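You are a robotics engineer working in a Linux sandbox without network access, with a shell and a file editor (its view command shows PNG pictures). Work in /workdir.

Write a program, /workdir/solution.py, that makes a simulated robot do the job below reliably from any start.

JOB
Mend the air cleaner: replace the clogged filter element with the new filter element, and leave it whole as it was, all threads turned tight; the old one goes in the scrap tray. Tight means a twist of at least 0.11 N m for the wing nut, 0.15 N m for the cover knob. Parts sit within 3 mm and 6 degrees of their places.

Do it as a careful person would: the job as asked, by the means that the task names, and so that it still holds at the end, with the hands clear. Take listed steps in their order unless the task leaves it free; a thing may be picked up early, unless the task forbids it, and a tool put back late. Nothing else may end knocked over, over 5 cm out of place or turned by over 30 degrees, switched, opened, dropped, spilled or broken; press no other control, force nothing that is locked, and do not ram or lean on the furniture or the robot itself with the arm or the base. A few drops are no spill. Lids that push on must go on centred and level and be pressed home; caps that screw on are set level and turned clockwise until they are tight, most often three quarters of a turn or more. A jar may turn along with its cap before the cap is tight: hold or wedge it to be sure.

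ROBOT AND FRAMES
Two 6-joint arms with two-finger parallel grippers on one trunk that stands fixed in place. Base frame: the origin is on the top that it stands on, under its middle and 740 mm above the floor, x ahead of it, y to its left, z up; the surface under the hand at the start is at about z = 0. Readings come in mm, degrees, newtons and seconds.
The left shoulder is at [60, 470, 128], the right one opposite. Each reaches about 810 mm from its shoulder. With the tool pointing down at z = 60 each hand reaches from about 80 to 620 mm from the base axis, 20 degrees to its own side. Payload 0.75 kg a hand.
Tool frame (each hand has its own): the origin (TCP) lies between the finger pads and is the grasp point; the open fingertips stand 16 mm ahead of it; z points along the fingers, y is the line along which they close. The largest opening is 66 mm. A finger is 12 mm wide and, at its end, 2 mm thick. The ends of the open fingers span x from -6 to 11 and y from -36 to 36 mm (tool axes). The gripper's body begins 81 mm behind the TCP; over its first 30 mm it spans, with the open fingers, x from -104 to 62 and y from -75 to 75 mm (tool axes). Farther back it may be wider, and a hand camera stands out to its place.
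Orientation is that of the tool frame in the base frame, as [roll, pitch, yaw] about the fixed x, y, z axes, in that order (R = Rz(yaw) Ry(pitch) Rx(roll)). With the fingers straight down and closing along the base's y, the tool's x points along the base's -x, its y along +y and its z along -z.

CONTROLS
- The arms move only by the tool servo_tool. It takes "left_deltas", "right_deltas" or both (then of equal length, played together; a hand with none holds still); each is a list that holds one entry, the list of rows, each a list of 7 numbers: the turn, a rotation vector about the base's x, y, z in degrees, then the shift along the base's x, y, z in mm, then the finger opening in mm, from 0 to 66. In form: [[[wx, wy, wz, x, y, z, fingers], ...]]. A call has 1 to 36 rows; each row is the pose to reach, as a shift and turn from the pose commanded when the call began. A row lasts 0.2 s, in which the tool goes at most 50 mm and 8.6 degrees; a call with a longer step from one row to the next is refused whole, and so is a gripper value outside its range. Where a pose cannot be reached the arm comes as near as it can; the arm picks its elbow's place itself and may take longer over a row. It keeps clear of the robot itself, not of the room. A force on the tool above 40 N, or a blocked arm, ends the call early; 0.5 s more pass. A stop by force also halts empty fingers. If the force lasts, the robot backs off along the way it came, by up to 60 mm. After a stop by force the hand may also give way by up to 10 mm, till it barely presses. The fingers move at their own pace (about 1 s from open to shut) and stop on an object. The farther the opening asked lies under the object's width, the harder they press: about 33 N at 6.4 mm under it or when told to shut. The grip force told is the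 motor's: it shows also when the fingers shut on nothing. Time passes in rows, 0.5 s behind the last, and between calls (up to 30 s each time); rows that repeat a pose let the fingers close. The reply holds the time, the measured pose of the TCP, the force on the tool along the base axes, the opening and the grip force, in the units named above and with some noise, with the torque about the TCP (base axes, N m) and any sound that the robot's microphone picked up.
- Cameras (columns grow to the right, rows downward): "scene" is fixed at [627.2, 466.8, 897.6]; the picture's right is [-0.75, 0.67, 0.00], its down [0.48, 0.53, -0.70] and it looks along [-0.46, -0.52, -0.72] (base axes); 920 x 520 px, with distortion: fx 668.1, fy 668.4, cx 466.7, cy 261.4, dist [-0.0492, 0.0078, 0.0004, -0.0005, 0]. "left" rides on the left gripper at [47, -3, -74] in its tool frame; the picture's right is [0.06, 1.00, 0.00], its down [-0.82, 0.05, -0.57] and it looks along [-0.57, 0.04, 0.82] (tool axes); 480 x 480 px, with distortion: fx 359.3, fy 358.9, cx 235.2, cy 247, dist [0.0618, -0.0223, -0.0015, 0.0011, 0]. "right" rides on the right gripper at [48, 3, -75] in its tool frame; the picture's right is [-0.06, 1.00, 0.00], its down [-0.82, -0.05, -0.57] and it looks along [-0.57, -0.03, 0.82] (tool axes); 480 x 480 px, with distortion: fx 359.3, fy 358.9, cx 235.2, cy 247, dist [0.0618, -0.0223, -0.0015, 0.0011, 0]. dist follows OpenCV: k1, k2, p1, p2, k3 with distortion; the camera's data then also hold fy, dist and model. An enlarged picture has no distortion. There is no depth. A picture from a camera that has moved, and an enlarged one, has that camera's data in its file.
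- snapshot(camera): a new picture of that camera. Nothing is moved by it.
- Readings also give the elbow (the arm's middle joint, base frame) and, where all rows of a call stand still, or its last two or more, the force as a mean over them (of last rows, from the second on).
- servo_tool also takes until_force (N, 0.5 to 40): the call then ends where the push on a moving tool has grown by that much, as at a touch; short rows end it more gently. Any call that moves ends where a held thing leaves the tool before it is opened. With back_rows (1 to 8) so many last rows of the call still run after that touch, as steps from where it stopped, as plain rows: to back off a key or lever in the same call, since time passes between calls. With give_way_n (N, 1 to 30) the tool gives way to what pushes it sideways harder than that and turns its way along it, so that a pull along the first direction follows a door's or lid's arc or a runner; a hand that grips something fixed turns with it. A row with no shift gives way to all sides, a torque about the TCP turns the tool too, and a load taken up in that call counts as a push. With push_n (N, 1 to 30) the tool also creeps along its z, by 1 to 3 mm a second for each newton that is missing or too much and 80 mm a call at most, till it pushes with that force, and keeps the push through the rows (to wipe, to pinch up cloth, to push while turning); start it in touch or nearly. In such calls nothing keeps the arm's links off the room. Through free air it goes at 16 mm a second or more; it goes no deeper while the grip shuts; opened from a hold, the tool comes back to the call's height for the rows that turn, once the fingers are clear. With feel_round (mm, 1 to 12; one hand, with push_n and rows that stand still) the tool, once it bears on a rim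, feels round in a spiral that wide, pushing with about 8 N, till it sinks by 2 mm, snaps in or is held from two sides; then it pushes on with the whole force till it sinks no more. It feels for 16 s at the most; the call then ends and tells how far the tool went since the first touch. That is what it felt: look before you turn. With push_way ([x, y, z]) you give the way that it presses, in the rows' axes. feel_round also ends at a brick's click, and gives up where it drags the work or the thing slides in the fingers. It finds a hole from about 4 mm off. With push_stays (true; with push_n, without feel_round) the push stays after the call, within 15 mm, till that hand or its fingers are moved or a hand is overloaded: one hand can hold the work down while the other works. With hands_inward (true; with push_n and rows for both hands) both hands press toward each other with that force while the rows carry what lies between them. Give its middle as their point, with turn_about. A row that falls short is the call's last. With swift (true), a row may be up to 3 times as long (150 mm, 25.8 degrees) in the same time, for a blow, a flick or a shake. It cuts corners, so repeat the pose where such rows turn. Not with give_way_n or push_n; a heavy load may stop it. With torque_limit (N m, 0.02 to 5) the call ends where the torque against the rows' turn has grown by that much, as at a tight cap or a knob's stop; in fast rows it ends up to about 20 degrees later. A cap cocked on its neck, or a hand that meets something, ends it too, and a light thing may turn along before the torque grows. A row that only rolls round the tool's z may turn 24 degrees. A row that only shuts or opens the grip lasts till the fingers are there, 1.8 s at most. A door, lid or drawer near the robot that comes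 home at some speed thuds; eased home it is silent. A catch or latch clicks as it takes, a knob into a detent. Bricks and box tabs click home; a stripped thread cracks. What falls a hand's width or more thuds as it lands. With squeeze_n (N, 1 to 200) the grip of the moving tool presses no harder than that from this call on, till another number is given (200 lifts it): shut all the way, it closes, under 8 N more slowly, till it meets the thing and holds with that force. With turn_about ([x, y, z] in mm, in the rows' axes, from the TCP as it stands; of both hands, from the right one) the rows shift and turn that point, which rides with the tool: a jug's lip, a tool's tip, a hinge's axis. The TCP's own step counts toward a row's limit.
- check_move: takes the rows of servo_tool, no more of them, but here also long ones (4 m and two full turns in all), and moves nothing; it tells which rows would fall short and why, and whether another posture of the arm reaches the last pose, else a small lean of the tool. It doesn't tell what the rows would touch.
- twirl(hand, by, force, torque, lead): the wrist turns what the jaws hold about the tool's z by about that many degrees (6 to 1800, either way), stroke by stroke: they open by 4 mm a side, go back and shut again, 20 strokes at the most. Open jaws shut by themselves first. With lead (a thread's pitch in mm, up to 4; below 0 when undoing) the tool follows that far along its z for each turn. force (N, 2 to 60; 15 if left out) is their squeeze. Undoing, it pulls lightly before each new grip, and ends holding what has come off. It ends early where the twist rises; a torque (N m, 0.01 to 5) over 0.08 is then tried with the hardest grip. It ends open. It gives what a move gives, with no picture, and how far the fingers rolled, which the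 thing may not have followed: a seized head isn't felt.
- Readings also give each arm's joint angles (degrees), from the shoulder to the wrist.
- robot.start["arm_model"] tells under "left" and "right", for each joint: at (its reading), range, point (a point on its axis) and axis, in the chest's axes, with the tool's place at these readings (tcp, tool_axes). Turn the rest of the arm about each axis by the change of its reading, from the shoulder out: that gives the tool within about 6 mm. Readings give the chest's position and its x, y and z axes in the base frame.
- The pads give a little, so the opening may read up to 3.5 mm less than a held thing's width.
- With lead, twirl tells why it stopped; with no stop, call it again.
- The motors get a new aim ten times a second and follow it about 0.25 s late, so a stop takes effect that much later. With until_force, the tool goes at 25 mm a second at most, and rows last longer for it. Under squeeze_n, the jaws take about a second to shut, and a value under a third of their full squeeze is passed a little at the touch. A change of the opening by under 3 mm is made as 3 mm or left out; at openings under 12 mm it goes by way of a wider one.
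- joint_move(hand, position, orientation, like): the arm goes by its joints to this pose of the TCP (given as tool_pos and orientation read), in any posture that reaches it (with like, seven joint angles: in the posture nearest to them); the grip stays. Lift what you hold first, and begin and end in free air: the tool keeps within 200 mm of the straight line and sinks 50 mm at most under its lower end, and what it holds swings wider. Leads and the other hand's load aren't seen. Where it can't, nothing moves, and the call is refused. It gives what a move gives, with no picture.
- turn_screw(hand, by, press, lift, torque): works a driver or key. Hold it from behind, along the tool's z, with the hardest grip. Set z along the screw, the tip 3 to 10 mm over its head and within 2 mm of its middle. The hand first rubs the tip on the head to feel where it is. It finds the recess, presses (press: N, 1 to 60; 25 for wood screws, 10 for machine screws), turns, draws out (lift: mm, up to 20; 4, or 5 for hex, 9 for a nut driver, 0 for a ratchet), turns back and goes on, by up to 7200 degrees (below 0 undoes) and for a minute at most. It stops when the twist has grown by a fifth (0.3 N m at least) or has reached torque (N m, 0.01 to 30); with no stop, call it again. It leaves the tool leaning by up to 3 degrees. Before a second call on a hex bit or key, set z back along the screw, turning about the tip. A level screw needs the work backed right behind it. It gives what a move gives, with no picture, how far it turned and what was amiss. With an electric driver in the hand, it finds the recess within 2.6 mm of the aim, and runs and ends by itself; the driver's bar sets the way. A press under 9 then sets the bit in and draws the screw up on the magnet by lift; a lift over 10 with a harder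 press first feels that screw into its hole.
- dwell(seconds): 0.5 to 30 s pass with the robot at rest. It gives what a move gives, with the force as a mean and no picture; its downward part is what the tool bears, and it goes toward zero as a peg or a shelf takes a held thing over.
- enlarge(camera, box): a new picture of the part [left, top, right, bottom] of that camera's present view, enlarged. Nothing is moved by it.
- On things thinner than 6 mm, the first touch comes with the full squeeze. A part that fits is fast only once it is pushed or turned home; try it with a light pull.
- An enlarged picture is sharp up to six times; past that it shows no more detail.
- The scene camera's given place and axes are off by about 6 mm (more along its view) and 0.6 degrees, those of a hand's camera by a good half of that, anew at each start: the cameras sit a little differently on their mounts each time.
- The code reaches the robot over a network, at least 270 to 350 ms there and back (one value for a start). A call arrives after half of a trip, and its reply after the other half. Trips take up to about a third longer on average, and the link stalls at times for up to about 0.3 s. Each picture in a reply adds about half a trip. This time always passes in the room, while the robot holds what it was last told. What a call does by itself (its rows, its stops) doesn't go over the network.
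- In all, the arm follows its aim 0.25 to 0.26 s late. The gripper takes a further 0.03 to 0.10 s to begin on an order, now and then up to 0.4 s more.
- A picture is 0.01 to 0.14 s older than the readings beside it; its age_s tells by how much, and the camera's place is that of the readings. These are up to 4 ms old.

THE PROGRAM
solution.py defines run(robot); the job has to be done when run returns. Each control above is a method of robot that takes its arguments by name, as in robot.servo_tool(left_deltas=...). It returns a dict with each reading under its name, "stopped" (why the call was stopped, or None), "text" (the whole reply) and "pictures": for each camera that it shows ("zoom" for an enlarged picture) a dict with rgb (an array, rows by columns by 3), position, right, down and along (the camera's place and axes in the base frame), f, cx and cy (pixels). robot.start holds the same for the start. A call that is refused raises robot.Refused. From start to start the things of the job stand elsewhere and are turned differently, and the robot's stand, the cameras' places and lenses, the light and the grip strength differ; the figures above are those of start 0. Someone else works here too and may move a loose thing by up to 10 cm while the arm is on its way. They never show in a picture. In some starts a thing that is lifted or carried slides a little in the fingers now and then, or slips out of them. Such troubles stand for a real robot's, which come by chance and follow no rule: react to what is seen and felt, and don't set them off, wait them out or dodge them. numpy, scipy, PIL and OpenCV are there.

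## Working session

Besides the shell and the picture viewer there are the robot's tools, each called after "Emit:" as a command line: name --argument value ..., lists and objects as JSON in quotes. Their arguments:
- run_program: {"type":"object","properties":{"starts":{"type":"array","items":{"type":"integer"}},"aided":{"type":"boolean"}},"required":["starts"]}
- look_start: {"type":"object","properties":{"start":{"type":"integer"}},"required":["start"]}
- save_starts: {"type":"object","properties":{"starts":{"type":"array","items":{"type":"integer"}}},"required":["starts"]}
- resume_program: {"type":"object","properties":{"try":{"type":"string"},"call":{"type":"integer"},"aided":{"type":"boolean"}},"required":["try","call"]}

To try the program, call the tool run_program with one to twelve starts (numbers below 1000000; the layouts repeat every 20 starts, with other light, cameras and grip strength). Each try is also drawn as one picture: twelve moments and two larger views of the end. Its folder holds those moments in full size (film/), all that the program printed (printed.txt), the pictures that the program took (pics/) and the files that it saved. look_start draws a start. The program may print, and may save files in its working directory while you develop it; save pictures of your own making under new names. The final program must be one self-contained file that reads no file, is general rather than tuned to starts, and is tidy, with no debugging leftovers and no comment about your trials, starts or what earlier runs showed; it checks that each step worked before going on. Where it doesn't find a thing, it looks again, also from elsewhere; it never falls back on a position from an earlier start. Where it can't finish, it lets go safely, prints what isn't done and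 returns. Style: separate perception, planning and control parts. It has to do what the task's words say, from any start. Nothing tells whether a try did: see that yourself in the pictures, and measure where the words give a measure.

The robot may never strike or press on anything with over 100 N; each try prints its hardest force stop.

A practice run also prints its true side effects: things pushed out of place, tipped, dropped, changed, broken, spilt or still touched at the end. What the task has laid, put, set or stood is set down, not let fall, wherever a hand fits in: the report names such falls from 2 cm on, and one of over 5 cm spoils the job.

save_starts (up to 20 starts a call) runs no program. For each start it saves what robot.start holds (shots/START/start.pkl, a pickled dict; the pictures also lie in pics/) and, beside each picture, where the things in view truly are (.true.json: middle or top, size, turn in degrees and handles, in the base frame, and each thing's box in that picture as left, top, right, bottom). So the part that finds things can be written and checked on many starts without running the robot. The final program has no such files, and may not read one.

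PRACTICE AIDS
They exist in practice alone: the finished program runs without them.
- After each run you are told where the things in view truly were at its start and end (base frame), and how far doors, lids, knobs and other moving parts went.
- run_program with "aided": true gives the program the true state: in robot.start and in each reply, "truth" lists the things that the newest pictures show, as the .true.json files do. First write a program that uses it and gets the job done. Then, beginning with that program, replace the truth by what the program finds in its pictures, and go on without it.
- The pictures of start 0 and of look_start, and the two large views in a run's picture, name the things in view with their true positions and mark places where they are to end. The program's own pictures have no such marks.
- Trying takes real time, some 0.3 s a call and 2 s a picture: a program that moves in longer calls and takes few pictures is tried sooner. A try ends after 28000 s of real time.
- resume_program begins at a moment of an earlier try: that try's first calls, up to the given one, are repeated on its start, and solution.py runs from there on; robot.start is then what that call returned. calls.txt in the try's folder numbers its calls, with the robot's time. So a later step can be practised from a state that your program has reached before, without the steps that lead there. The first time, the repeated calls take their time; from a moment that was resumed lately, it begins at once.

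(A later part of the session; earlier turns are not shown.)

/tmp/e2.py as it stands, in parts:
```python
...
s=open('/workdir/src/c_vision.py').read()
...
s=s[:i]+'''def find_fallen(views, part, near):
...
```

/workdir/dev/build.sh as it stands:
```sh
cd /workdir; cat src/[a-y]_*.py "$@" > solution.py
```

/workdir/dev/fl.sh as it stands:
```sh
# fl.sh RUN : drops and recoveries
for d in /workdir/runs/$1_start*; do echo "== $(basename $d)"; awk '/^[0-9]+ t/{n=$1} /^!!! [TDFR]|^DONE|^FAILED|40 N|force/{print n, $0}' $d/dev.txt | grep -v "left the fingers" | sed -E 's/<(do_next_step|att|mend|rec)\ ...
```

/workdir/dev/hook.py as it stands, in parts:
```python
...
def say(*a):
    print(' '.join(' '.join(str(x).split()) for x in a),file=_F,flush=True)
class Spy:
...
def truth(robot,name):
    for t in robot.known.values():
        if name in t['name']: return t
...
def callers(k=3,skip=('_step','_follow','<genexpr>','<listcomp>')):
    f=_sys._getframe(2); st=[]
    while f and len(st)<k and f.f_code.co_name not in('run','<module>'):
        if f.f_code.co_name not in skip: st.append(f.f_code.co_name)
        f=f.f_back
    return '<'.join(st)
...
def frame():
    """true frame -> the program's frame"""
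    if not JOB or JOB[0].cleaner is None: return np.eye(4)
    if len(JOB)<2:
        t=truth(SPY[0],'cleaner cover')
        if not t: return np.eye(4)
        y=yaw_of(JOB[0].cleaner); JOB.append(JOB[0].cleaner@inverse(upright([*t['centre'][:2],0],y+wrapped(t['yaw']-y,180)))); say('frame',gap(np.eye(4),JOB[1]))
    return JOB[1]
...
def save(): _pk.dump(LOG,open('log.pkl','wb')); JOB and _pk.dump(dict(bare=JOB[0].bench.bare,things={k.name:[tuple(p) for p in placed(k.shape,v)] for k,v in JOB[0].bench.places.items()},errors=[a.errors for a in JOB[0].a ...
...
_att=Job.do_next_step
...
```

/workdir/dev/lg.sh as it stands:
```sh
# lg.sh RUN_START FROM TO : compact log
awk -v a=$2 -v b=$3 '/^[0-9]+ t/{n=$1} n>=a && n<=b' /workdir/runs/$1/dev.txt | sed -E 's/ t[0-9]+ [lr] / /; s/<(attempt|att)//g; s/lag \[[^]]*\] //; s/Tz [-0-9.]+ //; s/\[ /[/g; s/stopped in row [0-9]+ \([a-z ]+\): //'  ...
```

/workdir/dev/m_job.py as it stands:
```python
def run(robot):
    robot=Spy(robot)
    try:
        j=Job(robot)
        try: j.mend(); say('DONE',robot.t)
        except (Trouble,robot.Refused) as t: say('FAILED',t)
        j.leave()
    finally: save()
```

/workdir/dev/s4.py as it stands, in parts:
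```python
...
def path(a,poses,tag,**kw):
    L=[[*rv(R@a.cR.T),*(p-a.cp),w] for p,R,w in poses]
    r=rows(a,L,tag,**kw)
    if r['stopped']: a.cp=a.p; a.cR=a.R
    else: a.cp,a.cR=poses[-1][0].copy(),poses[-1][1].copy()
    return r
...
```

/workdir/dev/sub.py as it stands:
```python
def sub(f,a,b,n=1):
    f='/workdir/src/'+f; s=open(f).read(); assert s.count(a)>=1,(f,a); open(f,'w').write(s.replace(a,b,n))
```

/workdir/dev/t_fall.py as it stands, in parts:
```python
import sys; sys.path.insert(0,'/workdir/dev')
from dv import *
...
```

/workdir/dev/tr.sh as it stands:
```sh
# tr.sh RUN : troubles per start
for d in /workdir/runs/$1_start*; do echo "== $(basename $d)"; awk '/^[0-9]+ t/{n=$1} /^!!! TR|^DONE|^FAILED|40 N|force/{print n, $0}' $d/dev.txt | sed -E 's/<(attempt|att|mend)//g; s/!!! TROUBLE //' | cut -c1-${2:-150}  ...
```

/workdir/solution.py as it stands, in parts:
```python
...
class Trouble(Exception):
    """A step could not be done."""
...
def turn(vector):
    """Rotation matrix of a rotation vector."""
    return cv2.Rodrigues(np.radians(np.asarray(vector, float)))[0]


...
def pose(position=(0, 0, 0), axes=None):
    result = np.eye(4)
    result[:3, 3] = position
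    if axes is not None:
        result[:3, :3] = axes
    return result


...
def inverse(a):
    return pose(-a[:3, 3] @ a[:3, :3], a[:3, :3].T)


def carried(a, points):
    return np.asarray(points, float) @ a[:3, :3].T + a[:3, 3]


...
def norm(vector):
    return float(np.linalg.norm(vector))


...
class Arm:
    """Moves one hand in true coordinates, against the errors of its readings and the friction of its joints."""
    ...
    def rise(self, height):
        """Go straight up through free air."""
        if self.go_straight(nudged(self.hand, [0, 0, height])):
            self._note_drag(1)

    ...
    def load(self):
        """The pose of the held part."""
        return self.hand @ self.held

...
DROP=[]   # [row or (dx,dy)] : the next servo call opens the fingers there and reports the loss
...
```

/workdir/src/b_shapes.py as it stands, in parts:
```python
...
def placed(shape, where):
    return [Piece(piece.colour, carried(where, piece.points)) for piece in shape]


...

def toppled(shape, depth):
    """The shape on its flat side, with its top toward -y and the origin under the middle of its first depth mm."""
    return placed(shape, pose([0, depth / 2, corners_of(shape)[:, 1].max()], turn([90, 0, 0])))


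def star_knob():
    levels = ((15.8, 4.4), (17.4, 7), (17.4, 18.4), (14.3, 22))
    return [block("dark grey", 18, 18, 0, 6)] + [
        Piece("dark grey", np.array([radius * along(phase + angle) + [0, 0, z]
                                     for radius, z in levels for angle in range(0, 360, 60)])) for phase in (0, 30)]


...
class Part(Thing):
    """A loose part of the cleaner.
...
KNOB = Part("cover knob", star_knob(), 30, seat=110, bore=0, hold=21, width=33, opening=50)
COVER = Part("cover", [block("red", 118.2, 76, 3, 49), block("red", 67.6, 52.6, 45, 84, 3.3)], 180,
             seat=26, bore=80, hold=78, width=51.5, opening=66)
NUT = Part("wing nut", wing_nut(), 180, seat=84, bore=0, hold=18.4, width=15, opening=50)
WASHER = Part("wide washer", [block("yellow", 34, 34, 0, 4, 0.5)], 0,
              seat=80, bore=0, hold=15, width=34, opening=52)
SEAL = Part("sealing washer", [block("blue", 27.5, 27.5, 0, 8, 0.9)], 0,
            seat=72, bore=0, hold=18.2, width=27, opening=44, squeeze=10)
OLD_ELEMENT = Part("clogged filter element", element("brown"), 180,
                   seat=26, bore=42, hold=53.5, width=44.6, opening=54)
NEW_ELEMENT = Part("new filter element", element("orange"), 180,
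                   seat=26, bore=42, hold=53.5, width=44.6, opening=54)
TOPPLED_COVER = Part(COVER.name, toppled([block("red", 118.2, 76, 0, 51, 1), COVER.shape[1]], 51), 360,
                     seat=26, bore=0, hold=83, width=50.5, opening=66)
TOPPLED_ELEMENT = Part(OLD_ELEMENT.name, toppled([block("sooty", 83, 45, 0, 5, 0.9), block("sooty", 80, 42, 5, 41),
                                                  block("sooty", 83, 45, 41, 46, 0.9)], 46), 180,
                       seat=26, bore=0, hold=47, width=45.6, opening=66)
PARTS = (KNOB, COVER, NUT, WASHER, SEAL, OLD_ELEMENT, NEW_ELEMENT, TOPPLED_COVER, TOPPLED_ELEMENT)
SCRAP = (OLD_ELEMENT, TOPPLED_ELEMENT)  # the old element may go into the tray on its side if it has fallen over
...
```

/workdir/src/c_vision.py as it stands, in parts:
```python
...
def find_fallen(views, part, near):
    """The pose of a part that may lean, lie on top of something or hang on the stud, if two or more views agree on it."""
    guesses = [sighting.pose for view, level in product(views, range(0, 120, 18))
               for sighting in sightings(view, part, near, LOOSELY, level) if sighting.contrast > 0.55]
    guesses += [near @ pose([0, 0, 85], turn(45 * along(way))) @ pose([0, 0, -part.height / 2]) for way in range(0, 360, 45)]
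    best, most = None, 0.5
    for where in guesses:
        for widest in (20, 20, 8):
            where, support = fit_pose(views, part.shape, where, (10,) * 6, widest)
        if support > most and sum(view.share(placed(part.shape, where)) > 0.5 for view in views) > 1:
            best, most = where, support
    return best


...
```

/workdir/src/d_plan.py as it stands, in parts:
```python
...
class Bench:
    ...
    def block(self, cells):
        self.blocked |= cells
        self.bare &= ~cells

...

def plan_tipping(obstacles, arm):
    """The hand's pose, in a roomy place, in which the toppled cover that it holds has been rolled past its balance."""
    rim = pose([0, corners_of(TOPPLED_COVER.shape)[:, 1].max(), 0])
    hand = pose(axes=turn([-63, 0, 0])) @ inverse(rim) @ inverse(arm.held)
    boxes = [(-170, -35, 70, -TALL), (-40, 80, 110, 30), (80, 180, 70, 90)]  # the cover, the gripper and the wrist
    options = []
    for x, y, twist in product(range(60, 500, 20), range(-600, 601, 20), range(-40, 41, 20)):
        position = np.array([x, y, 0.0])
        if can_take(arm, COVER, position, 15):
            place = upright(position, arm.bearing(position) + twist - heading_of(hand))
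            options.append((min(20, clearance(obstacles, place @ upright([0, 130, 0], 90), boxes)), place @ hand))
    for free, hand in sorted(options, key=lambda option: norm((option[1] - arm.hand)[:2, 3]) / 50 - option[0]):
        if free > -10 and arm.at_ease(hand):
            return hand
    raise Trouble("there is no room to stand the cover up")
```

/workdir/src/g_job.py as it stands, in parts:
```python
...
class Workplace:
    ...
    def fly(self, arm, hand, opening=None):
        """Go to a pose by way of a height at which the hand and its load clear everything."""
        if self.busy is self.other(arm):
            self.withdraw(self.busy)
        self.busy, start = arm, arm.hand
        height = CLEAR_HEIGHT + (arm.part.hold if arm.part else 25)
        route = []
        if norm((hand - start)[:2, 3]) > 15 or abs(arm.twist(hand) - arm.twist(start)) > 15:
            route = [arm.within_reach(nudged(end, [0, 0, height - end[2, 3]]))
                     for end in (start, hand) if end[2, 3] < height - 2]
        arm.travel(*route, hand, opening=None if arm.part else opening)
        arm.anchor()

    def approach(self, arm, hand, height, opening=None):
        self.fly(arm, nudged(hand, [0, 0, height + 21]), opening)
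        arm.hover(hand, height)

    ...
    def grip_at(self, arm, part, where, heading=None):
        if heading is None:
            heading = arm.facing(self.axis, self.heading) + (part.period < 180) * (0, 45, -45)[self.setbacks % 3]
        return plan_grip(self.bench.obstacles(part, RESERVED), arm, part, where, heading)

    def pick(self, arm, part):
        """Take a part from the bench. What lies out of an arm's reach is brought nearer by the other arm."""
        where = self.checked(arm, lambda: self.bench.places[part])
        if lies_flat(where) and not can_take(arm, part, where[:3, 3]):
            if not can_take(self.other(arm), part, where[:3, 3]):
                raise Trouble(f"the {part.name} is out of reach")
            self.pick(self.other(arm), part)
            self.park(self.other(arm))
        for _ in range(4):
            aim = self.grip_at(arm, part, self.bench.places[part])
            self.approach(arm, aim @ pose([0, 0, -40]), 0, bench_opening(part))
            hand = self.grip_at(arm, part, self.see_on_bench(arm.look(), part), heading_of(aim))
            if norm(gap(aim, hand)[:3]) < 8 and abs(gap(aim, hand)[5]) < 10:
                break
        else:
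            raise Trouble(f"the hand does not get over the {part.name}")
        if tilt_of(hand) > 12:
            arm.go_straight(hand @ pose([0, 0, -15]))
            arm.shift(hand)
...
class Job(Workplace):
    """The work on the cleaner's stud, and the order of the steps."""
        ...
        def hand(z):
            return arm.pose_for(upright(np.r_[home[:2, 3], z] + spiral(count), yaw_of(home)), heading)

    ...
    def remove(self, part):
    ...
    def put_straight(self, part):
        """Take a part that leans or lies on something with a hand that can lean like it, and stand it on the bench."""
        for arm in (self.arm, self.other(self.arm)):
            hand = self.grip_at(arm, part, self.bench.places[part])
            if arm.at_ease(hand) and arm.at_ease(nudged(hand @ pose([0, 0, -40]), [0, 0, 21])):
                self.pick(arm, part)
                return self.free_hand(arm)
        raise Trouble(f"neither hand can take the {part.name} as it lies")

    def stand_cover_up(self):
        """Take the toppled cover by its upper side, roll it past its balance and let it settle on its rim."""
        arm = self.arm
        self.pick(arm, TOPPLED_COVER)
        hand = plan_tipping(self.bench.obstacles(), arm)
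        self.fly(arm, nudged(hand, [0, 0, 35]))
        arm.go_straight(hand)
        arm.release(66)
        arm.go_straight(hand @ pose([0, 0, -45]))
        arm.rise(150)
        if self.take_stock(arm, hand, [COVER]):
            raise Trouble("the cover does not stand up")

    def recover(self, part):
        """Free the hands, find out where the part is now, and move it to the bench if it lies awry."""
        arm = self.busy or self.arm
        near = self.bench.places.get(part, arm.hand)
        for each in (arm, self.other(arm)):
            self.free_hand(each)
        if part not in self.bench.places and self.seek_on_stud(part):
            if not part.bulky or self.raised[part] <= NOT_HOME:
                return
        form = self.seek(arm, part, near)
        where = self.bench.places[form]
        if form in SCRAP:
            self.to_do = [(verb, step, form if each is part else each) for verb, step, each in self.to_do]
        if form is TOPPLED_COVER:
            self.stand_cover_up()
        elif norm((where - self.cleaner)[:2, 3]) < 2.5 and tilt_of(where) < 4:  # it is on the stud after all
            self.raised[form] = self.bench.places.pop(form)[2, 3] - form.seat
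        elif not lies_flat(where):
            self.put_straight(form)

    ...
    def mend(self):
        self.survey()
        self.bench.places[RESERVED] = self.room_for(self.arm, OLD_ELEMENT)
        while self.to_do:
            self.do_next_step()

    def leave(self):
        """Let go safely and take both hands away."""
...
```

```bash
cd /workdir && cp -r src old/src_046 && cd dev && cat > /tmp/e5.py <<'EOF'
import sys; sys.path.insert(0,'/workdir/dev')
from sub import sub
def cut(f,a,b=None):
    p='/workdir/src/'+f; s=open(p).read(); i=s.index(a); j=s.index(b,i) if b else len(s)
    open(p,'w').write((s[:i]+s[j:]) if b else s[:i].rstrip('\n')+'\n')
cut('d_plan.py','def plan_tipping')
cut('g_job.py','    def stand_cover_up','    def recover')
cut('b_shapes.py','TOPPLED_COVER = Part','TOPPLED_ELEMENT = Part')
sub('b_shapes.py','NEW_ELEMENT, TOPPLED_COVER, TOPPLED_ELEMENT)','NEW_ELEMENT, TOPPLED_ELEMENT)')
sub('g_job.py','''        if form is TOPPLED_COVER:
            self.stand_cover_up()
        elif norm(''','''        if norm(''')
cut('b_shapes.py','def toppled(','def star_knob')
sub('b_shapes.py','''def star_knob''','''def toppled_element():
    """The old element on its flat side."""
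    shape = [block("sooty", 83, 45, 0, 5, 0.9), block("sooty", 80, 42, 5, 41), block("sooty", 83, 45, 41, 46, 0.9)]
    return placed(shape, pose([0, 23, 22.5], turn([90, 0, 0])))


def star_knob''')
cut('b_shapes.py','TOPPLED_ELEMENT = Part','PARTS = (')
sub('b_shapes.py','PARTS = (','''TOPPLED_ELEMENT = Part(OLD_ELEMENT.name, toppled_element(), 180,
                       seat=26, bore=0, hold=47, width=45.6, opening=66)
PARTS = (''')
sub('c_vision.py','''        if support > most and sum(''','''        if support > most and where[2, 2] > 0.5 and sum(''')
EOF
python /tmp/e5.py; grep -n "go_straight\|TOPPLED_COVER\|toppled" ../src/*.py
cat > slip2.py <<'EOF'


# ---- dev: let a held part fall at a chosen moment of a lift ----
PLAN=[]   # (part, caller, height of the underside from which it falls)
_play2=Arm.play
def play2(s,rows,**o):
    ok=_play2(s,rows,**o)
    for p in PLAN:
        if s.part is p[0] and p[1] in callers(6) and s.load[2,3]>p[2]:
            PLAN.remove(p); part,s.part,s.nose=s.part,None,0.; say('!!! DROPPED',part.name,p[1],round(s.load[2,3]) if s.part else round((s.hand@s.held)[2,3]))
            s.opening=min(66.,s.width+10); _play2(s,[s.command]); s.opening=0; _play2(s,[s.command])
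            raise Trouble(f"the {part.name} left the fingers")
    return ok
Arm.play=play2
def seed(robot): return int(abs(sum(robot.start['right_tool_pos'])+robot.start['pictures']['scene']['position'][0]*7)*10)
_rec=Job.recover
def rec(s,part):
    try: return _rec(s,part)
    finally:
        t=truth(s.robot,'cleaner cover' if part is COVER else part.name); say('!!! RECOVERED?',part.name,part in s.bench.places,round(s.raised[part],1),'true',np.round(carried(inverse(s.cleaner)@frame(),t['centre'])),t.get('tilt'))
Job.recover=rec
def run(robot):
    robot=Spy(robot); rng=np.random.default_rng(seed(robot)+SALT)
    PLAN[:]=choose(rng); say('!!! DROP PLAN',[(p[0].name,p[1],round(p[2])) for p in PLAN])
    try:
        j=Job(robot); _att.__defaults__=(4,)
        try: j.mend(); say('DONE',robot.t)
        except (Trouble,robot.Refused) as t: say('FAILED',t)
        j.leave()
    finally: save()
EOF
cat > m_slip2.py <<'EOF'
SALT=0
def choose(rng):
    return [(KNOB,'lift_off',rng.uniform(118,125)),(NUT,'lift_off',rng.uniform(92,125)),(WASHER,'lift_off',rng.uniform(85,125)),(SEAL,'lift_off',rng.uniform(80,125)),
            (NEW_ELEMENT,'rise',20),(SEAL,'rise',20),(WASHER,'rise',20),(NUT,'rise',20),(COVER,'rise',20),(KNOB,'rise',20)]
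EOF
cd ..; sh dev/build.sh dev/hook.py dev/slip2.py dev/m_slip2.py; python -c "import ast;ast.parse(open('solution.py').read())"
```

```text
../src/b_shapes.py:71:def toppled_element():
../src/b_shapes.py:136:TOPPLED_ELEMENT = Part(OLD_ELEMENT.name, toppled_element(), 180,
../src/f_arm.py:204:    def go_straight(self, target):
../src/f_arm.py:212:        if self.go_straight(nudged(self.hand, [0, 0, height])):
../src/g_job.py:217:            arm.go_straight(hand @ pose([0, 0, -15]))
```

Emit:
run_program --starts '[300,303,305,312]' --aided true

```text
start 300: the program ran to its end; ended at 1062 s after 648 calls; force stops 0; side effects: none; picture: runs/047_start300/film.png
truly, at the start (base frame, mm): new filter element middle [122.0, -273.0, 23.0], turned 36.0 degrees; air cleaner cover middle [170.0, -70.0, 68.0], turned 90.0 degrees; cover knob middle [170.0, -70.0, 121.0], turned 90.0 degrees; scrap top [50.0, 200.0, 4.0], turned 90.0 degrees
truly, at the end (base frame, mm): new filter element middle [122.0, -273.0, 23.0], turned 36.0 degrees; foam sleeve middle [170.0, -70.0, 43.0], turned 90.0 degrees; sealing washer middle [170.0, -70.0, 76.0], turned 90.0 degrees; wide washer middle [170.0, -70.0, 82.0], turned 90.0 degrees; air cleaner cover middle [343.0, -153.0, 42.0], turned 91.0 degrees; wing nut middle [166.0, -69.0, 108.0], turned 32.0 degrees; cover knob middle [222.0, -234.0, 11.0], turned 97.0 degrees; clogged filter element middle [170.0, -70.0, 49.0], turned 90.0 degrees; scrap top [50.0, 200.0, 4.0], turned 90.0 degrees; scrap tray middle [50.0, 200.0, 15.0], turned 90.0 degrees

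start 303: the program ran to its end; ended at 1910 s after 1295 calls; force stops 0; side effects: none; picture: runs/047_start303/film.png
truly, at the start (base frame, mm): new filter element middle [213.0, 212.0, 23.0], turned -123.0 degrees; air cleaner cover middle [180.0, 20.0, 68.0], turned -90.0 degrees; cover knob middle [180.0, 20.0, 121.0], turned -90.0 degrees; scrap top [300.0, -250.0, 4.0], turned -90.0 degrees; leaflet middle [503.0, 149.0, 133.0], turned -108.0 degrees; scrap tray middle [300.0, -250.0, 15.0], turned -90.0 degrees
truly, at the end (base frame, mm): new filter element middle [181.0, 19.0, 49.0], turned 90.0 degrees; foam sleeve middle [180.0, 20.0, 43.0], turned -90.0 degrees; wide washer middle [180.0, 19.0, 82.0], turned -90.0 degrees; air cleaner cover middle [330.0, 300.0, 42.0], turned -91.0 degrees; wing nut middle [8.0, 190.0, 8.0], turned 65.0 degrees; cover knob middle [117.0, 179.0, 11.0], turned -22.0 degrees; clogged filter element middle [284.0, -30.0, 23.0], turned -90.0 degrees; scrap top [300.0, -250.0, 4.0], turned -90.0 degrees; scrap tray middle [300.0, -250.0, 15.0], turned -90.0 degrees; leaflet middle [503.0, 149.0, 133.0], turned -108.0 degrees

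start 305: the program ran to its end; ended at 2545 s after 1760 calls; force stops 0; side effects: none; picture: runs/047_start305/film.png
truly, at the start (base frame, mm): new filter element middle [307.0, -102.0, 23.0], turned -172.0 degrees; air cleaner cover middle [170.0, -20.0, 68.0], turned 90.0 degrees; cover knob middle [170.0, -20.0, 121.0], turned 90.0 degrees; scrap top [50.0, 250.0, 4.0], turned 90.0 degrees; scrap tray middle [50.0, 250.0, 15.0], turned 90.0 degrees
truly, at the end (base frame, mm): air cleaner cover middle [170.0, -19.0, 68.0], turned 91.0 degrees; cover knob middle [120.0, -155.0, 11.0], turned 129.0 degrees; clogged filter element middle [290.0, 7.0, 23.0], turned 90.0 degrees; scrap top [50.0, 250.0, 4.0], turned 90.0 degrees; scrap tray middle [50.0, 250.0, 15.0], turned 90.0 degrees

start 312: the program ran to its end; ended at 1550 s after 1053 calls; force stops 0; side effects: none; picture: runs/047_start312/film.png
truly, at the start (base frame, mm): new filter element middle [229.0, 246.0, 23.0], turned 56.0 degrees; air cleaner cover middle [230.0, 70.0, 68.0], turned -90.0 degrees; cover knob middle [230.0, 70.0, 121.0], turned -90.0 degrees; scrap top [350.0, -200.0, 4.0], turned -90.0 degrees; scrap tray middle [350.0, -200.0, 15.0], turned -90.0 degrees; leaflet middle [561.0, -10.0, 133.0], turned -87.0 degrees
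truly, at the end (base frame, mm): new filter element middle [231.0, 69.0, 49.0], turned 90.0 degrees; foam sleeve middle [230.0, 70.0, 43.0], turned -90.0 degrees; sealing washer middle [336.0, 335.0, 14.0], turned -83.0 degrees; wide washer middle [378.0, 193.0, 2.0], turned -90.0 degrees; air cleaner cover middle [66.0, 174.0, 42.0], turned -91.0 degrees; wing nut middle [320.0, 233.0, 9.0], turned -122.0 degrees; cover knob middle [357.0, 124.0, 11.0], turned -83.0 degrees; clogged filter element middle [356.0, 4.0, 23.0], turned -90.0 degrees; scrap top [350.0, -200.0, 4.0], turned -90.0 degrees; scrap tray middle [350.0, -200.0, 15.0], turned -90.0 degrees
```

```bash
cd /workdir && sh dev/fl.sh 047 150
```

```text
== 047_start300
 DROP PLAN [('cover knob', 'lift_off', 124), ('wing nut', 'lift_off', 123), ('wide washer', 'lift_off', 103), ('sealing washer', 'lift_off', 112), ('n
194 DROPPED cover knob lift_off 125
199 RECOVERED? cover knob False 6.8 true [ 0. 0. 127.] 0
447 DROPPED wing nut lift_off 127
514 seek<recover the wing nut is nowhere to be seen
514 RECOVERED? wing nut False 6.6 true [ -1. -4. 108.] 27
579 seek<recover the wing nut is nowhere to be seen
579 RECOVERED? wing nut False 6.6 true [ -1. -4. 108.] 26
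644 seek<recover the wing nut is nowhere to be seen
644 RECOVERED? wing nut False 6.6 true [ -1. -4. 108.] 26
644 FAILED the wing nut is nowhere to be seen
== 047_start303
 DROP PLAN [('cover knob', 'lift_off', 119), ('wing nut', 'lift_off', 112), ('wide washer', 'lift_off', 96), ('sealing washer', 'lift_off', 111), ('ne
189 DROPPED cover knob lift_off 126
194 RECOVERED? cover knob False 6.3 true [ 0. 0. 127.] 0
479 DROPPED wing nut lift_off 112
484 RECOVERED? wing nut False 6.8 true [ 0. 0. 100.] 0
501 unscrew<remove the hand was stopped while it turned the wing nut
547 RECOVERED? wing nut True 6.8 true [-148. -125. 9.] 0
568 DROPPED wide washer lift_off 103
573 RECOVERED? wide washer False 0.0 true [ 0. 0. 82.] 0
640 DROPPED sealing washer lift_off 112
645 RECOVERED? sealing washer False 0.0 true [ 0. 0. 76.] 0
768 DROPPED new filter element rise 39
791 RECOVERED? new filter element True 0.0 true [-193. 33. 23.] 0
876 DROPPED sealing washer rise 41
908 RECOVERED? sealing washer True 0.0 true [-279. 28. 4.] 0
985 DROPPED wide washer rise 39
1008 RECOVERED? wide washer True 0.0 true [-226. -69. 2.] 0
1079 DROPPED wing nut rise 41
1146 seek<recover the wing nut is nowhere to be seen
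1146 RECOVERED? wing nut False 6.8 true [-170. -172. 8.] 90
1211 seek<recover the wing nut is nowhere to be seen
1211 RECOVERED? wing nut False 6.8 true [-170. -172. 8.] 90
1291 see_on_bench<pick<put_straight<recover the wing nut is not where it was
1291 RECOVERED? wing nut True 6.8 true [-170. -172. 8.] 90
1291 FAILED the wing nut is not where it was
== 047_start305
 DROP PLAN [('cover knob', 'lift_off', 118), ('wing nut', 'lift_off', 123), ('wide washer', 'lift_off', 121), ('sealing washer', 'lift_off', 115), ('n
196 DROPPED cover knob lift_off 126
201 RECOVERED? cover knob False 6.8 true [ 0. -0. 127.] 0
478 DROPPED wing nut lift_off 126
483 RECOVERED? wing nut False 6.8 true [ 0. -0. 100.] 0
503 RECOVERED? wing nut False 6.8 true [ 0. -0. 100.] 0
567 DROPPED wide washer lift_off 127
572 RECOVERED? wide washer False 0.0 true [ 0. -0. 82.] 0
637 DROPPED sealing washer lift_off 118
642 RECOVERED? sealing washer False 0.0 true [ 0. -0. 76.] 0
807 DROPPED new filter element rise 38
843 RECOVERED? new filter element True 0.0 true [ 84. 136. 23.] 0
925 DROPPED sealing washer rise 40
961 RECOVERED? sealing washer True 0.0 true [220. 4. 4.] 180
1038 DROPPED wide washer rise 39
1074 RECOVERED? wide washer True 0.0 true [161. 129. 2.] 0
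1148 DROPPED wing nut rise 39
1184 RECOVERED? wing nut True 6.8 true [161. 61. 9.] 0
1420 DROPPED cover rise 40
1456 RECOVERED? cover True 0.0 true [ 215. -140. 42.] 0
1514 RECOVERED? cover True 0.0 true [ 215. -147. 42.] 0
1588 pick<install the hand does not get over the cover knob
1616 RECOVERED? cover knob True 6.8 true [135. -50. 11.] 0
1644 pick<install the hand does not get over the cover knob
1672 RECOVERED? cover knob True 6.8 true [135. -50. 11.] 0
1700 pick<install the hand does not get over the cover knob
1728 RECOVERED? cover knob True 6.8 true [135. -50. 11.] 0
1756 pick<install the hand does not get over the cover knob
1756 FAILED the hand does not get over the cover knob
== 047_start312
 DROP PLAN [('cover knob', 'lift_off', 119), ('wing nut', 'lift_off', 100), ('wide washer', 'lift_off', 114), ('sealing washer', 'lift_off', 86), ('ne
187 DROPPED cover knob lift_off 126
192 RECOVERED? cover knob False 6.3 true [ 0. -0. 127.] 0
470 DROPPED wing nut lift_off 105
475 RECOVERED? wing nut False 6.8 true [ 0. -0. 100.] 0
495 RECOVERED? wing nut False 6.8 true [ 0. -0. 100.] 0
559 DROPPED wide washer lift_off 119
564 RECOVERED? wide washer False 0.0 true [ 0. -0. 82.] 0
624 DROPPED sealing washer lift_off 92
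629 RECOVERED? sealing washer False 0.0 true [-1. 1. 76.] 0
750 DROPPED new filter element rise 39
773 RECOVERED? new filter element True 0.0 true [-174. 3. 23.] 0
852 DROPPED sealing washer rise 39
919 seek<recover the sealing washer is nowhere to be seen
919 RECOVERED? sealing washer False 0.0 true [-265. 106. 14.] 90
984 seek<recover the sealing washer is nowhere to be seen
984 RECOVERED? sealing washer False 0.0 true [-265. 106. 14.] 90
1049 seek<recover the sealing washer is nowhere to be seen
1049 RECOVERED? sealing washer False 0.0 true [-265. 106. 14.] 90
1049 FAILED the sealing washer is nowhere to be seen
```

```bash
cd /workdir && sh dev/lg.sh 047_start305 1556 1590 175 | tail -32; grep -n "left the fingers" runs/047_start305/dev.txt | cut -c1-110 | tail -12
```

```text
1560 play2<go_straight<rise [170. -19.1 127.3] h91 tl0.2 F [1 2 -5] w 66.0  
1561 play2<travel<fly [169. -19.3 139.6] h91 tl0.2 F [-1 2 -5] w 66.0  
SEE cover sight_on_stud<seek_on_stud c0.99 s1.00 v0.71 [170.6 -19. 26.4] moved [0.2 -0.8 0.4 -0.2 -0.1 0.7] ERR [0.1 -1.6 0.4] yaw -0.3 tilt 0.2/0
END new filter element [1. 1. 49.] yaw -90.0 tilt 0
END foam sleeve [-0. 0. 43.] yaw 90.0 tilt 0
END sealing washer [1. 0. 76.] yaw 107.0 tilt 180
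END wide washer [-0. 1. 82.] yaw 53.0 tilt 0
END air cleaner cover [-0. 1. 68.] yaw 91.0 tilt 0
END wing nut [-0. 0. 93.] yaw 61.0 tilt 0
=== STEP install cover knob call 1563 t 2250.7
1564 play2<travel<fly [110.9 -214. 220.2] h80 tl0.2 F [2 8 2] w 66.0  
1567 play2<travel<fly [122. -153.3 81.3] h135 tl0.3 F [0 1 3] w 57.0  
1568 play2<hover<approach [121.9 -153.4 73.9] h135 tl0.2 F [0 1 4] w 57.0  
1569 play2<hover<approach [122.2 -152.2 67.7] h135 tl0.2 F [1 0 4] w 57.0  
1570 play2<hover<approach [122.4 -151.2 61.2] h136 tl0.1 F [1 1 4] w 57.0  
SEE cover knob see_on_bench<pick c0.93 s1.00 v1.00 [122. -154.2 -0.4] moved [-0.3 -2.2 -0.7 -0. 0. -0.7] ERR [0.5 -0.6 -0.4] yaw -0.2 tilt 0.0/0
1573 play2<travel<fly [121.9 -151. 82.4] h135 tl0.1 F [1 1 -6] w 57.0  
1574 play2<hover<approach [121.8 -150.9 76.4] h135 tl0.1 F [1 1 3] w 57.0  
1575 play2<hover<approach [121.3 -153.7 67.6] h135 tl0.1 F [0 1 4] w 57.0  
1576 play2<hover<approach [121.2 -153.8 60.2] h135 tl0.2 F [-1 0 4] w 57.0  
SEE cover knob see_on_bench<pick c0.94 s0.98 v1.00 [122. -154.1 -0.3] moved [-0.1 0.1 0.1 -0. 0. -0.2] ERR [0.4 -0.5 -0.3] yaw -0.4 tilt 0.0/0
1579 play2<travel<fly [122.6 -150.9 83. ] h136 tl0.2 F [0 2 -5] w 57.0  
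1580 play2<hover<approach [121.7 -153.4 76.5] h135 tl0.2 F [0 1 4] w 57.0  
1581 play2<hover<approach [121.6 -153.8 67.9] h135 tl0.2 F [0 1 5] w 57.0  
1582 play2<hover<approach [121.4 -153.5 59.5] h135 tl0.3 F [0 1 4] w 57.0  
SEE cover knob see_on_bench<pick c0.94 s0.99 v1.00 [121.7 -154.2 -0.4] moved [-0.3 -0.1 -0. 0. 0. 0.1] ERR [0.1 -0.6 -0.4] yaw -0.3 tilt 0.0/0
1585 play2<travel<fly [122.6 -152.2 79.9] h136 tl0.1 F [0 1 -6] w 57.0  
1586 play2<hover<approach [120.8 -151.8 74.9] h135 tl0.2 F [1 1 5] w 57.0  
1587 play2<hover<approach [120.1 -153.4 66.8] h135 tl0.3 F [-1 1 4] w 57.0  
1588 play2<hover<approach [121.2 -154.3 59.4] h135 tl0.2 F [0 1 5] w 57.0  
SEE cover knob see_on_bench<pick c0.94 s0.99 v1.00 [121.8 -154.3 -0.4] moved [0.1 -0.1 -0. -0. 0. 0. ] ERR [0.3 -0.7 -0.4] yaw -0.3 tilt 0.0/0
!!! TROUBLE pick<install<do_next_step the hand does not get over the cover knob
186:!!! TROUBLE play2<glide<lift_off<remove the cover knob left the fingers
450:!!! TROUBLE play2<glide<lift_off<remove the wing nut left the fingers
468:!!! TROUBLE play<play<play2<roll the wing nut left the fingers
535:!!! TROUBLE play2<glide<lift_off<remove the wide washer left the fingers
601:!!! TROUBLE play2<glide<lift_off<remove the sealing washer left the fingers
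758:!!! TROUBLE play2<go_straight<rise<pick the new filter element left the fingers
883:!!! TROUBLE play2<go_straight<rise<pick the sealing washer left the fingers
998:!!! TROUBLE play2<go_straight<rise<pick the wide washer left the fingers
1112:!!! TROUBLE play2<go_straight<rise<pick the wing nut left the fingers
1369:!!! TROUBLE play2<go_straight<rise<pick the cover left the fingers
1415:!!! TROUBLE play<play<play2<travel the cover left the fingers
```

```bash
cd /workdir/dev && cat > /tmp/e6.py <<'EOF'
import sys; sys.path.insert(0,'/workdir/dev')
from sub import sub
sub('g_job.py','''        for _ in range(4):
            aim = self.grip_at(arm, part, self.bench.places[part])
            self.approach(''','''        hand = self.grip_at(arm, part, self.bench.places[part])
        for _ in range(5):
            aim = hand
            self.approach(''')
EOF
python /tmp/e6.py; cd ..; sh dev/build.sh dev/hook.py dev/m_job.py
```

```text
(no output)
```

Emit:
run_program --starts '[400,401,402,403,404,405,406,407,408,409,410,411]' --aided true

```text
start 400: the program ran to its end; ended at 1645 s after 1190 calls; force stops 0; side effects: none; picture: runs/048_start400/film.png
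truly, at the start (base frame, mm): new filter element middle [122.0, -273.0, 23.0], turned 36.0 degrees; air cleaner cover middle [170.0, -70.0, 68.0], turned 90.0 degrees; cover knob middle [170.0, -70.0, 121.0], turned 90.0 degrees; scrap top [50.0, 200.0, 4.0], turned 90.0 degrees
truly, at the end (base frame, mm): air cleaner cover middle [170.0, -70.0, 68.0], turned 90.0 degrees; cover knob middle [170.0, -70.0, 121.0], turned -111.0 degrees; clogged filter element middle [50.0, 199.0, 27.0], turned 89.0 degrees; scrap top [50.0, 200.0, 4.0], turned 90.0 degrees; scrap tray middle [50.0, 200.0, 15.0], turned 90.0 degrees

start 401: the program ran to its end; ended at 1804 s after 1263 calls; force stops 0; side effects: none; picture: runs/048_start401/film.png
truly, at the start (base frame, mm): new filter element middle [119.0, -272.0, 23.0], turned 6.0 degrees; air cleaner cover middle [220.0, -120.0, 68.0], turned 90.0 degrees; cover knob middle [220.0, -120.0, 121.0], turned 90.0 degrees; scrap top [100.0, 150.0, 4.0], turned 90.0 degrees
truly, at the end (base frame, mm): air cleaner cover middle [220.0, -119.0, 68.0], turned 90.0 degrees; cover knob middle [220.0, -120.0, 121.0], turned -119.0 degrees; clogged filter element middle [101.0, 147.0, 27.0], turned 90.0 degrees; scrap top [100.0, 150.0, 4.0], turned 90.0 degrees; scrap tray middle [100.0, 150.0, 15.0], turned 90.0 degrees

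start 402: the program ran to its end; ended at 1711 s after 1220 calls; force stops 0; side effects: none; picture: runs/048_start402/film.png
truly, at the start (base frame, mm): new filter element middle [55.0, -270.0, 23.0], turned -132.0 degrees; air cleaner cover middle [120.0, -120.0, 68.0], turned 90.0 degrees; cover knob middle [120.0, -120.0, 121.0], turned 90.0 degrees; scrap top [0.0, 150.0, 4.0], turned 90.0 degrees
truly, at the end (base frame, mm): air cleaner cover middle [120.0, -119.0, 68.0], turned 90.0 degrees; cover knob middle [120.0, -120.0, 121.0], turned -103.0 degrees; clogged filter element middle [-2.0, 152.0, 27.0], turned 90.0 degrees; scrap top [0.0, 150.0, 4.0], turned 90.0 degrees; scrap tray middle [0.0, 150.0, 15.0], turned 90.0 degrees

start 403: the program ran to its end; ended at 1828 s after 1180 calls; force stops 0; side effects: none; picture: runs/048_start403/film.png
truly, at the start (base frame, mm): new filter element middle [213.0, 212.0, 23.0], turned -123.0 degrees; air cleaner cover middle [180.0, 20.0, 68.0], turned -90.0 degrees; cover knob middle [180.0, 20.0, 121.0], turned -90.0 degrees; scrap top [300.0, -250.0, 4.0], turned -90.0 degrees; scrap tray middle [300.0, -250.0, 15.0], turned -90.0 degrees; leaflet middle [503.0, 149.0, 133.0], turned -108.0 degrees
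truly, at the end (base frame, mm): air cleaner cover middle [180.0, 19.0, 68.0], turned -89.0 degrees; cover knob middle [180.0, 20.0, 121.0], turned -90.0 degrees; clogged filter element middle [299.0, -252.0, 27.0], turned -90.0 degrees; scrap top [300.0, -250.0, 4.0], turned -90.0 degrees; scrap tray middle [300.0, -250.0, 15.0], turned -90.0 degrees; leaflet middle [503.0, 149.0, 133.0], turned -108.0 degrees

start 404: the program ran to its end; ended at 1772 s after 1260 calls; force stops 0; side effects: none; picture: runs/048_start404/film.png
truly, at the start (base frame, mm): new filter element middle [121.0, 232.0, 23.0], turned 23.0 degrees; air cleaner cover middle [180.0, 20.0, 68.0], turned -90.0 degrees; cover knob middle [180.0, 20.0, 121.0], turned -90.0 degrees; scrap top [300.0, -250.0, 4.0], turned -90.0 degrees; scrap tray middle [300.0, -250.0, 15.0], turned -90.0 degrees; leaflet middle [571.0, -17.0, 133.0], turned -96.0 degrees
truly, at the end (base frame, mm): air cleaner cover middle [180.0, 19.0, 68.0], turned -90.0 degrees; cover knob middle [180.0, 20.0, 121.0], turned -89.0 degrees; clogged filter element middle [301.0, -245.0, 27.0], turned -90.0 degrees; scrap top [300.0, -250.0, 4.0], turned -90.0 degrees; scrap tray middle [300.0, -250.0, 15.0], turned -90.0 degrees

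start 405: the program ran to its end; ended at 1827 s after 1279 calls; force stops 0; side effects: none; picture: runs/048_start405/film.png
truly, at the start (base frame, mm): new filter element middle [307.0, -102.0, 23.0], turned -172.0 degrees; air cleaner cover middle [170.0, -20.0, 68.0], turned 90.0 degrees; cover knob middle [170.0, -20.0, 121.0], turned 90.0 degrees; scrap top [50.0, 250.0, 4.0], turned 90.0 degrees; scrap tray middle [50.0, 250.0, 15.0], turned 90.0 degrees
truly, at the end (base frame, mm): air cleaner cover middle [170.0, -21.0, 68.0], turned 90.0 degrees; cover knob middle [170.0, -20.0, 121.0], turned -109.0 degrees; clogged filter element middle [49.0, 249.0, 27.0], turned 90.0 degrees; scrap top [50.0, 250.0, 4.0], turned 90.0 degrees; scrap tray middle [50.0, 250.0, 15.0], turned 90.0 degrees

start 406: the program ran to its end; ended at 1732 s after 1163 calls; force stops 0; side effects: none; picture: runs/048_start406/film.png
truly, at the start (base frame, mm): new filter element middle [338.0, 220.0, 23.0], turned 36.0 degrees; air cleaner cover middle [230.0, 70.0, 68.0], turned -90.0 degrees; cover knob middle [230.0, 70.0, 121.0], turned -90.0 degrees; scrap top [350.0, -200.0, 4.0], turned -90.0 degrees; scrap tray middle [350.0, -200.0, 15.0], turned -90.0 degrees; leaflet middle [522.0, 189.0, 133.0], turned -90.0 degrees
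truly, at the end (base frame, mm): air cleaner cover middle [230.0, 69.0, 68.0], turned -89.0 degrees; cover knob middle [230.0, 70.0, 121.0], turned -95.0 degrees; clogged filter element middle [350.0, -198.0, 27.0], turned -90.0 degrees; scrap top [350.0, -200.0, 4.0], turned -90.0 degrees; scrap tray middle [350.0, -200.0, 15.0], turned -90.0 degrees; leaflet middle [522.0, 189.0, 133.0], turned -90.0 degrees

start 407: the program ran to its end; ended at 1325 s after 918 calls; force stops 2, the hardest at 48 N; side effects: none; picture: runs/048_start407/film.png
truly, at the start (base frame, mm): new filter element middle [370.0, 182.0, 23.0], turned -126.0 degrees; air cleaner cover middle [230.0, 70.0, 68.0], turned -90.0 degrees; cover knob middle [230.0, 70.0, 121.0], turned -90.0 degrees; scrap top [350.0, -200.0, 4.0], turned -90.0 degrees; scrap tray middle [350.0, -200.0, 15.0], turned -90.0 degrees; leaflet middle [627.0, 147.0, 133.0], turned -88.0 degrees
truly, at the end (base frame, mm):

start 408: the program ran to its end; ended at 1977 s after 1354 calls; force stops 0; side effects: none; picture: runs/048_start408/film.png
truly, at the start (base frame, mm): new filter element middle [313.0, 246.0, 23.0], turned 17.0 degrees; air cleaner cover middle [230.0, 70.0, 68.0], turned -90.0 degrees; cover knob middle [230.0, 70.0, 121.0], turned -90.0 degrees; scrap top [350.0, -200.0, 4.0], turned -90.0 degrees; scrap tray middle [350.0, -200.0, 15.0], turned -90.0 degrees; leaflet middle [563.0, 10.0, 133.0], turned -92.0 degrees
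truly, at the end (base frame, mm): air cleaner cover middle [229.0, 70.0, 68.0], turned -90.0 degrees; cover knob middle [230.0, 70.0, 121.0], turned -94.0 degrees; clogged filter element middle [350.0, -198.0, 27.0], turned -90.0 degrees; scrap top [350.0, -200.0, 4.0], turned -90.0 degrees; scrap tray middle [350.0, -200.0, 15.0], turned -90.0 degrees

start 409: the program ran to its end; ended at 1960 s after 1364 calls; force stops 0; side effects: none; picture: runs/048_start409/film.png
truly, at the start (base frame, mm): new filter element middle [299.0, 342.0, 23.0], turned -97.0 degrees; air cleaner cover middle [180.0, 20.0, 68.0], turned -90.0 degrees; cover knob middle [180.0, 20.0, 121.0], turned -90.0 degrees; scrap top [300.0, -250.0, 4.0], turned -90.0 degrees; scrap tray middle [300.0, -250.0, 15.0], turned -90.0 degrees; leaflet middle [544.0, -98.0, 133.0], turned -81.0 degrees
truly, at the end (base frame, mm): air cleaner cover middle [181.0, 20.0, 68.0], turned -90.0 degrees; cover knob middle [180.0, 20.0, 121.0], turned -89.0 degrees; clogged filter element middle [299.0, -250.0, 27.0], turned -90.0 degrees; scrap top [300.0, -250.0, 4.0], turned -90.0 degrees; scrap tray middle [300.0, -250.0, 15.0], turned -90.0 degrees

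start 410: the program ran to its end; ended at 1803 s after 1233 calls; force stops 0; side effects: none; picture: runs/048_start410/film.png
truly, at the start (base frame, mm): new filter element middle [345.0, 239.0, 23.0], turned 151.0 degrees; air cleaner cover middle [230.0, 70.0, 68.0], turned -90.0 degrees; cover knob middle [230.0, 70.0, 121.0], turned -90.0 degrees; scrap top [350.0, -200.0, 4.0], turned -90.0 degrees; scrap tray middle [350.0, -200.0, 15.0], turned -90.0 degrees; leaflet middle [598.0, 67.0, 133.0], turned -82.0 degrees
truly, at the end (base frame, mm): air cleaner cover middle [230.0, 70.0, 68.0], turned -90.0 degrees; cover knob middle [230.0, 70.0, 121.0], turned -97.0 degrees; clogged filter element middle [349.0, -201.0, 27.0], turned -90.0 degrees; scrap top [350.0, -200.0, 4.0], turned -90.0 degrees; scrap tray middle [350.0, -200.0, 15.0], turned -90.0 degrees

start 411: the program ran to its end; ended at 1960 s after 1370 calls; force stops 0; side effects: none; picture: runs/048_start411/film.png
truly, at the start (base frame, mm): new filter element middle [64.0, -262.0, 23.0], turned 171.0 degrees; air cleaner cover middle [220.0, -20.0, 68.0], turned 90.0 degrees; cover knob middle [220.0, -20.0, 121.0], turned 90.0 degrees; scrap top [100.0, 250.0, 4.0], turned 90.0 degrees; scrap tray middle [100.0, 250.0, 15.0], turned 90.0 degrees
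truly, at the end (base frame, mm): air cleaner cover middle [220.0, -20.0, 68.0], turned 90.0 degrees; cover knob middle [220.0, -20.0, 121.0], turned -115.0 degrees; clogged filter element middle [98.0, 251.0, 27.0], turned 90.0 degrees; scrap top [100.0, 250.0, 4.0], turned 90.0 degrees; scrap tray middle [100.0, 250.0, 15.0], turned 90.0 degrees
```

```bash
cd /workdir && sh dev/tr.sh 048 130 | grep -v "centre_sleeve<install \["
```

```text
== 048_start400
1186 DONE 1640.3
== 048_start401
1259 DONE 1799.0
== 048_start402
1216 DONE 1705.3
== 048_start403
1176 DONE 1824.2
== 048_start404
574 play<play<glide<lift_off the clogged filter element left the fingers
641 see_on_bench<pick<install<do_next_step the new filter element is not where it was
1256 DONE 1768.0
== 048_start405
1275 DONE 1822.6
== 048_start406
1159 DONE 1727.2
== 048_start407
709 see_on_bench<pick<install<do_next_step the wide washer is not where it was
746 play<play<travel<fly the wide washer left the fingers
787 play<play<travel<fly the wide washer left the fingers
816 see_on_bench<pick<install<do_next_step the wide washer is not where it was
840 see_on_bench<pick<install<do_next_step the wide washer is not where it was
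864 864 t1231 l hover<approach<pick [234.4 126.6 69.6] h179 tl1.4 lag [-0.3 0. -0. ] F [0 3 2] Tz -0.04 w 57.1 stopped in row 1 (l
864 see_on_bench<pick<install<do_next_step the wide washer is not where it was
889 889 t1275 l hover<approach<pick [234.3 126.8 69.5] h178 tl1.0 lag [-0.3 0. -0. ] F [-1 3 4] Tz -0.06 w 57.1 stopped in row 1 (
889 see_on_bench<pick<install<do_next_step the wide washer is not where it was
914 see_on_bench<pick<install<do_next_step the wide washer is not where it was
914 FAILED the wide washer is not where it was
== 048_start408
645 slide_on<install<do_next_step the new filter element catches on the foam sleeve
1350 DONE 1972.3
== 048_start409
654 slide_on<install<do_next_step the new filter element catches on the foam sleeve
1360 DONE 1955.8
== 048_start410
1229 DONE 1798.9
== 048_start411
652 slide_on<install<do_next_step the new filter element catches on the foam sleeve
795 see_on_bench<pick<install<do_next_step the sealing washer is not where it was
1366 DONE 1955.8
```

```bash
cd /workdir && sh dev/lg.sh 048_start407 698 750 165 | grep -v "sightings<find" | cut -c1-165 | head -70
```

```text
698 grip<release<install [220.9 50. 87.8] h-90 tl1.0 F [1 -4 0] w 44.5  
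699 go_straight<rise<install [220.8 50.5 110.9] h-90 tl1.2 F [0 -2 -6] w 44.5  
700 travel<fly<view_from [220.6 49.8 128.3] h-90 tl0.4 F [2 -2 -5] w 66.1  
SEE sealing washer sight_on_stud<seek_on_stud c0.90 s1.00 v0.89 [221.1 50.1 72.4] moved [-0.7 0.4 0.4 -0. 0. -0.6] ERR [-0.7 1.4 0.4] yaw 0.0 tilt 0.0/0
END new filter element [-0. -1. 49.] yaw -90.0 tilt 0
END foam sleeve [0. 0. 43.] yaw -90.0 tilt 0
END sealing washer [-0. -1. 76.] yaw -90.0 tilt 0
=== STEP install wide washer call 702 t 975.3
703 travel<fly<view_from [118.3 315.5 219.2] h-62 tl0.2 F [2 -5 3] w 66.1  
706 travel<fly<approach [148.5 257.9 74.8] h-90 tl0.3 F [0 -1 4] w 58.0  
707 hover<approach<pick [149.6 258.8 66.7] h-90 tl0.2 F [0 -1 5] w 58.0  
708 hover<approach<pick [149.6 258.3 60.6] h-90 tl0.1 F [0 1 4] w 58.0  
709 hover<approach<pick [149.1 259.2 53.5] h-90 tl0.2 F [0 0 5] w 58.0  
SEE wide washer see_on_bench<pick c0.00 s0.00 v0.00 [149.7 258.7 -1.4] moved [0. 0. 0. 0. 0. 0.] 
!!! TROUBLE see_on_bench<pick<install<do_next_step the wide washer is not where it was
712 travel<fly<view_from [118.2 315.5 218.2] h-61 tl0.1 F [0 -1 -4] w 66.1  
715 travel<fly<view_from [83.6 249.3 219.8] h8 tl0.2 F [0 6 -3] w 66.1  
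718 travel<fly<view_from [191.4 307.5 219.2] h-131 tl0.1 F [-3 3 -4] w 66.1  
721 travel<fly<view_from [156.3 365. 295.4] h-120 tl0.4 F [0 -1 -4] w 66.1  
724 travel<fly<view_from [175.8 366.3 295.8] h-85 tl0.1 F [-4 2 -6] w 66.1  
727 travel<fly<view_from [154.7 350.6 219.8] h-41 tl0.1 F [4 -2 4] w 66.1  
730 travel<fly<approach [203.6 308.4 77.8] h-45 tl0.3 F [0 -1 4] w 58.0  
731 hover<approach<pick [203.4 308.5 68.4] h-45 tl0.3 F [0 0 5] w 58.0  
732 hover<approach<pick [203.5 307.8 62.4] h-45 tl0.2 F [1 0 5] w 58.0  
733 hover<approach<pick [204. 308.3 55. ] h-45 tl0.3 F [1 0 5] w 58.0  
SEE wide washer see_on_bench<pick c0.93 s0.99 v1.00 [203. 308.1 1. ] moved [-1.4 0.3 0.7 0. -0. 2.7] ERR [-1.4 1.3 1. ] yaw 0.0 tilt 0.0/0
736 glide<pick<install [202.2 308.5 45.5] h-45 tl0.3 F [0 0 4] w 58.0  
737 glide<pick<install [202.3 308.3 37.1] h-46 tl0.3 F [0 -1 4] w 58.0  
738 glide<pick<install [202.4 308.9 29.4] h-45 tl0.7 F [1 0 5] w 58.0  
739 glide<pick<install [201.7 308.8 22. ] h-45 tl0.4 F [1 0 5] w 58.0  
740 glide<settle<pick [202.5 308.1 18.6] h-45 tl0.4 F [2 -1 4] w 58.0  
741 glide<settle<pick [202.4 308.2 15.8] h-45 tl0.4 F [0 0 6] w 58.0  
742 glide<settle<pick [202.6 307.9 14.4] h-45 tl0.5 F [0 2 15] w 58.0  
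SEE wide washer see_on_bench<pick c0.93 s0.88 v1.00 [202.3 308.2 0.3] moved [-0.6 0.1 -0.7 0. 0. 0.6] ERR [-2. 1.4 0.3] yaw 0.0 tilt 0.0/0
745 grip<grasp<pick [200.7 304.7 14.4] h-45 tl0.5 F [-2 -3 14] w 32.8  
746 go_straight<rise<pick [199.5 304.1 54.1] h-45 tl0.7 F [2 -1 -7] w 32.8  
!!! TROUBLE play<play<travel<fly the wide washer left the fingers
748 relax<release<free_hand [201.9 255.7 156.1] h-54 tl0.6 F [1 -2 -2] w 0.0  
749 grip<release<free_hand [201.7 255.3 156.4] h-54 tl0.8 F [2 0 -4] w 16.0  
750 travel<fly<view_from [221.9 48.6 132.7] h-90 tl0.4 F [1 -1 4] w 65.8  
```

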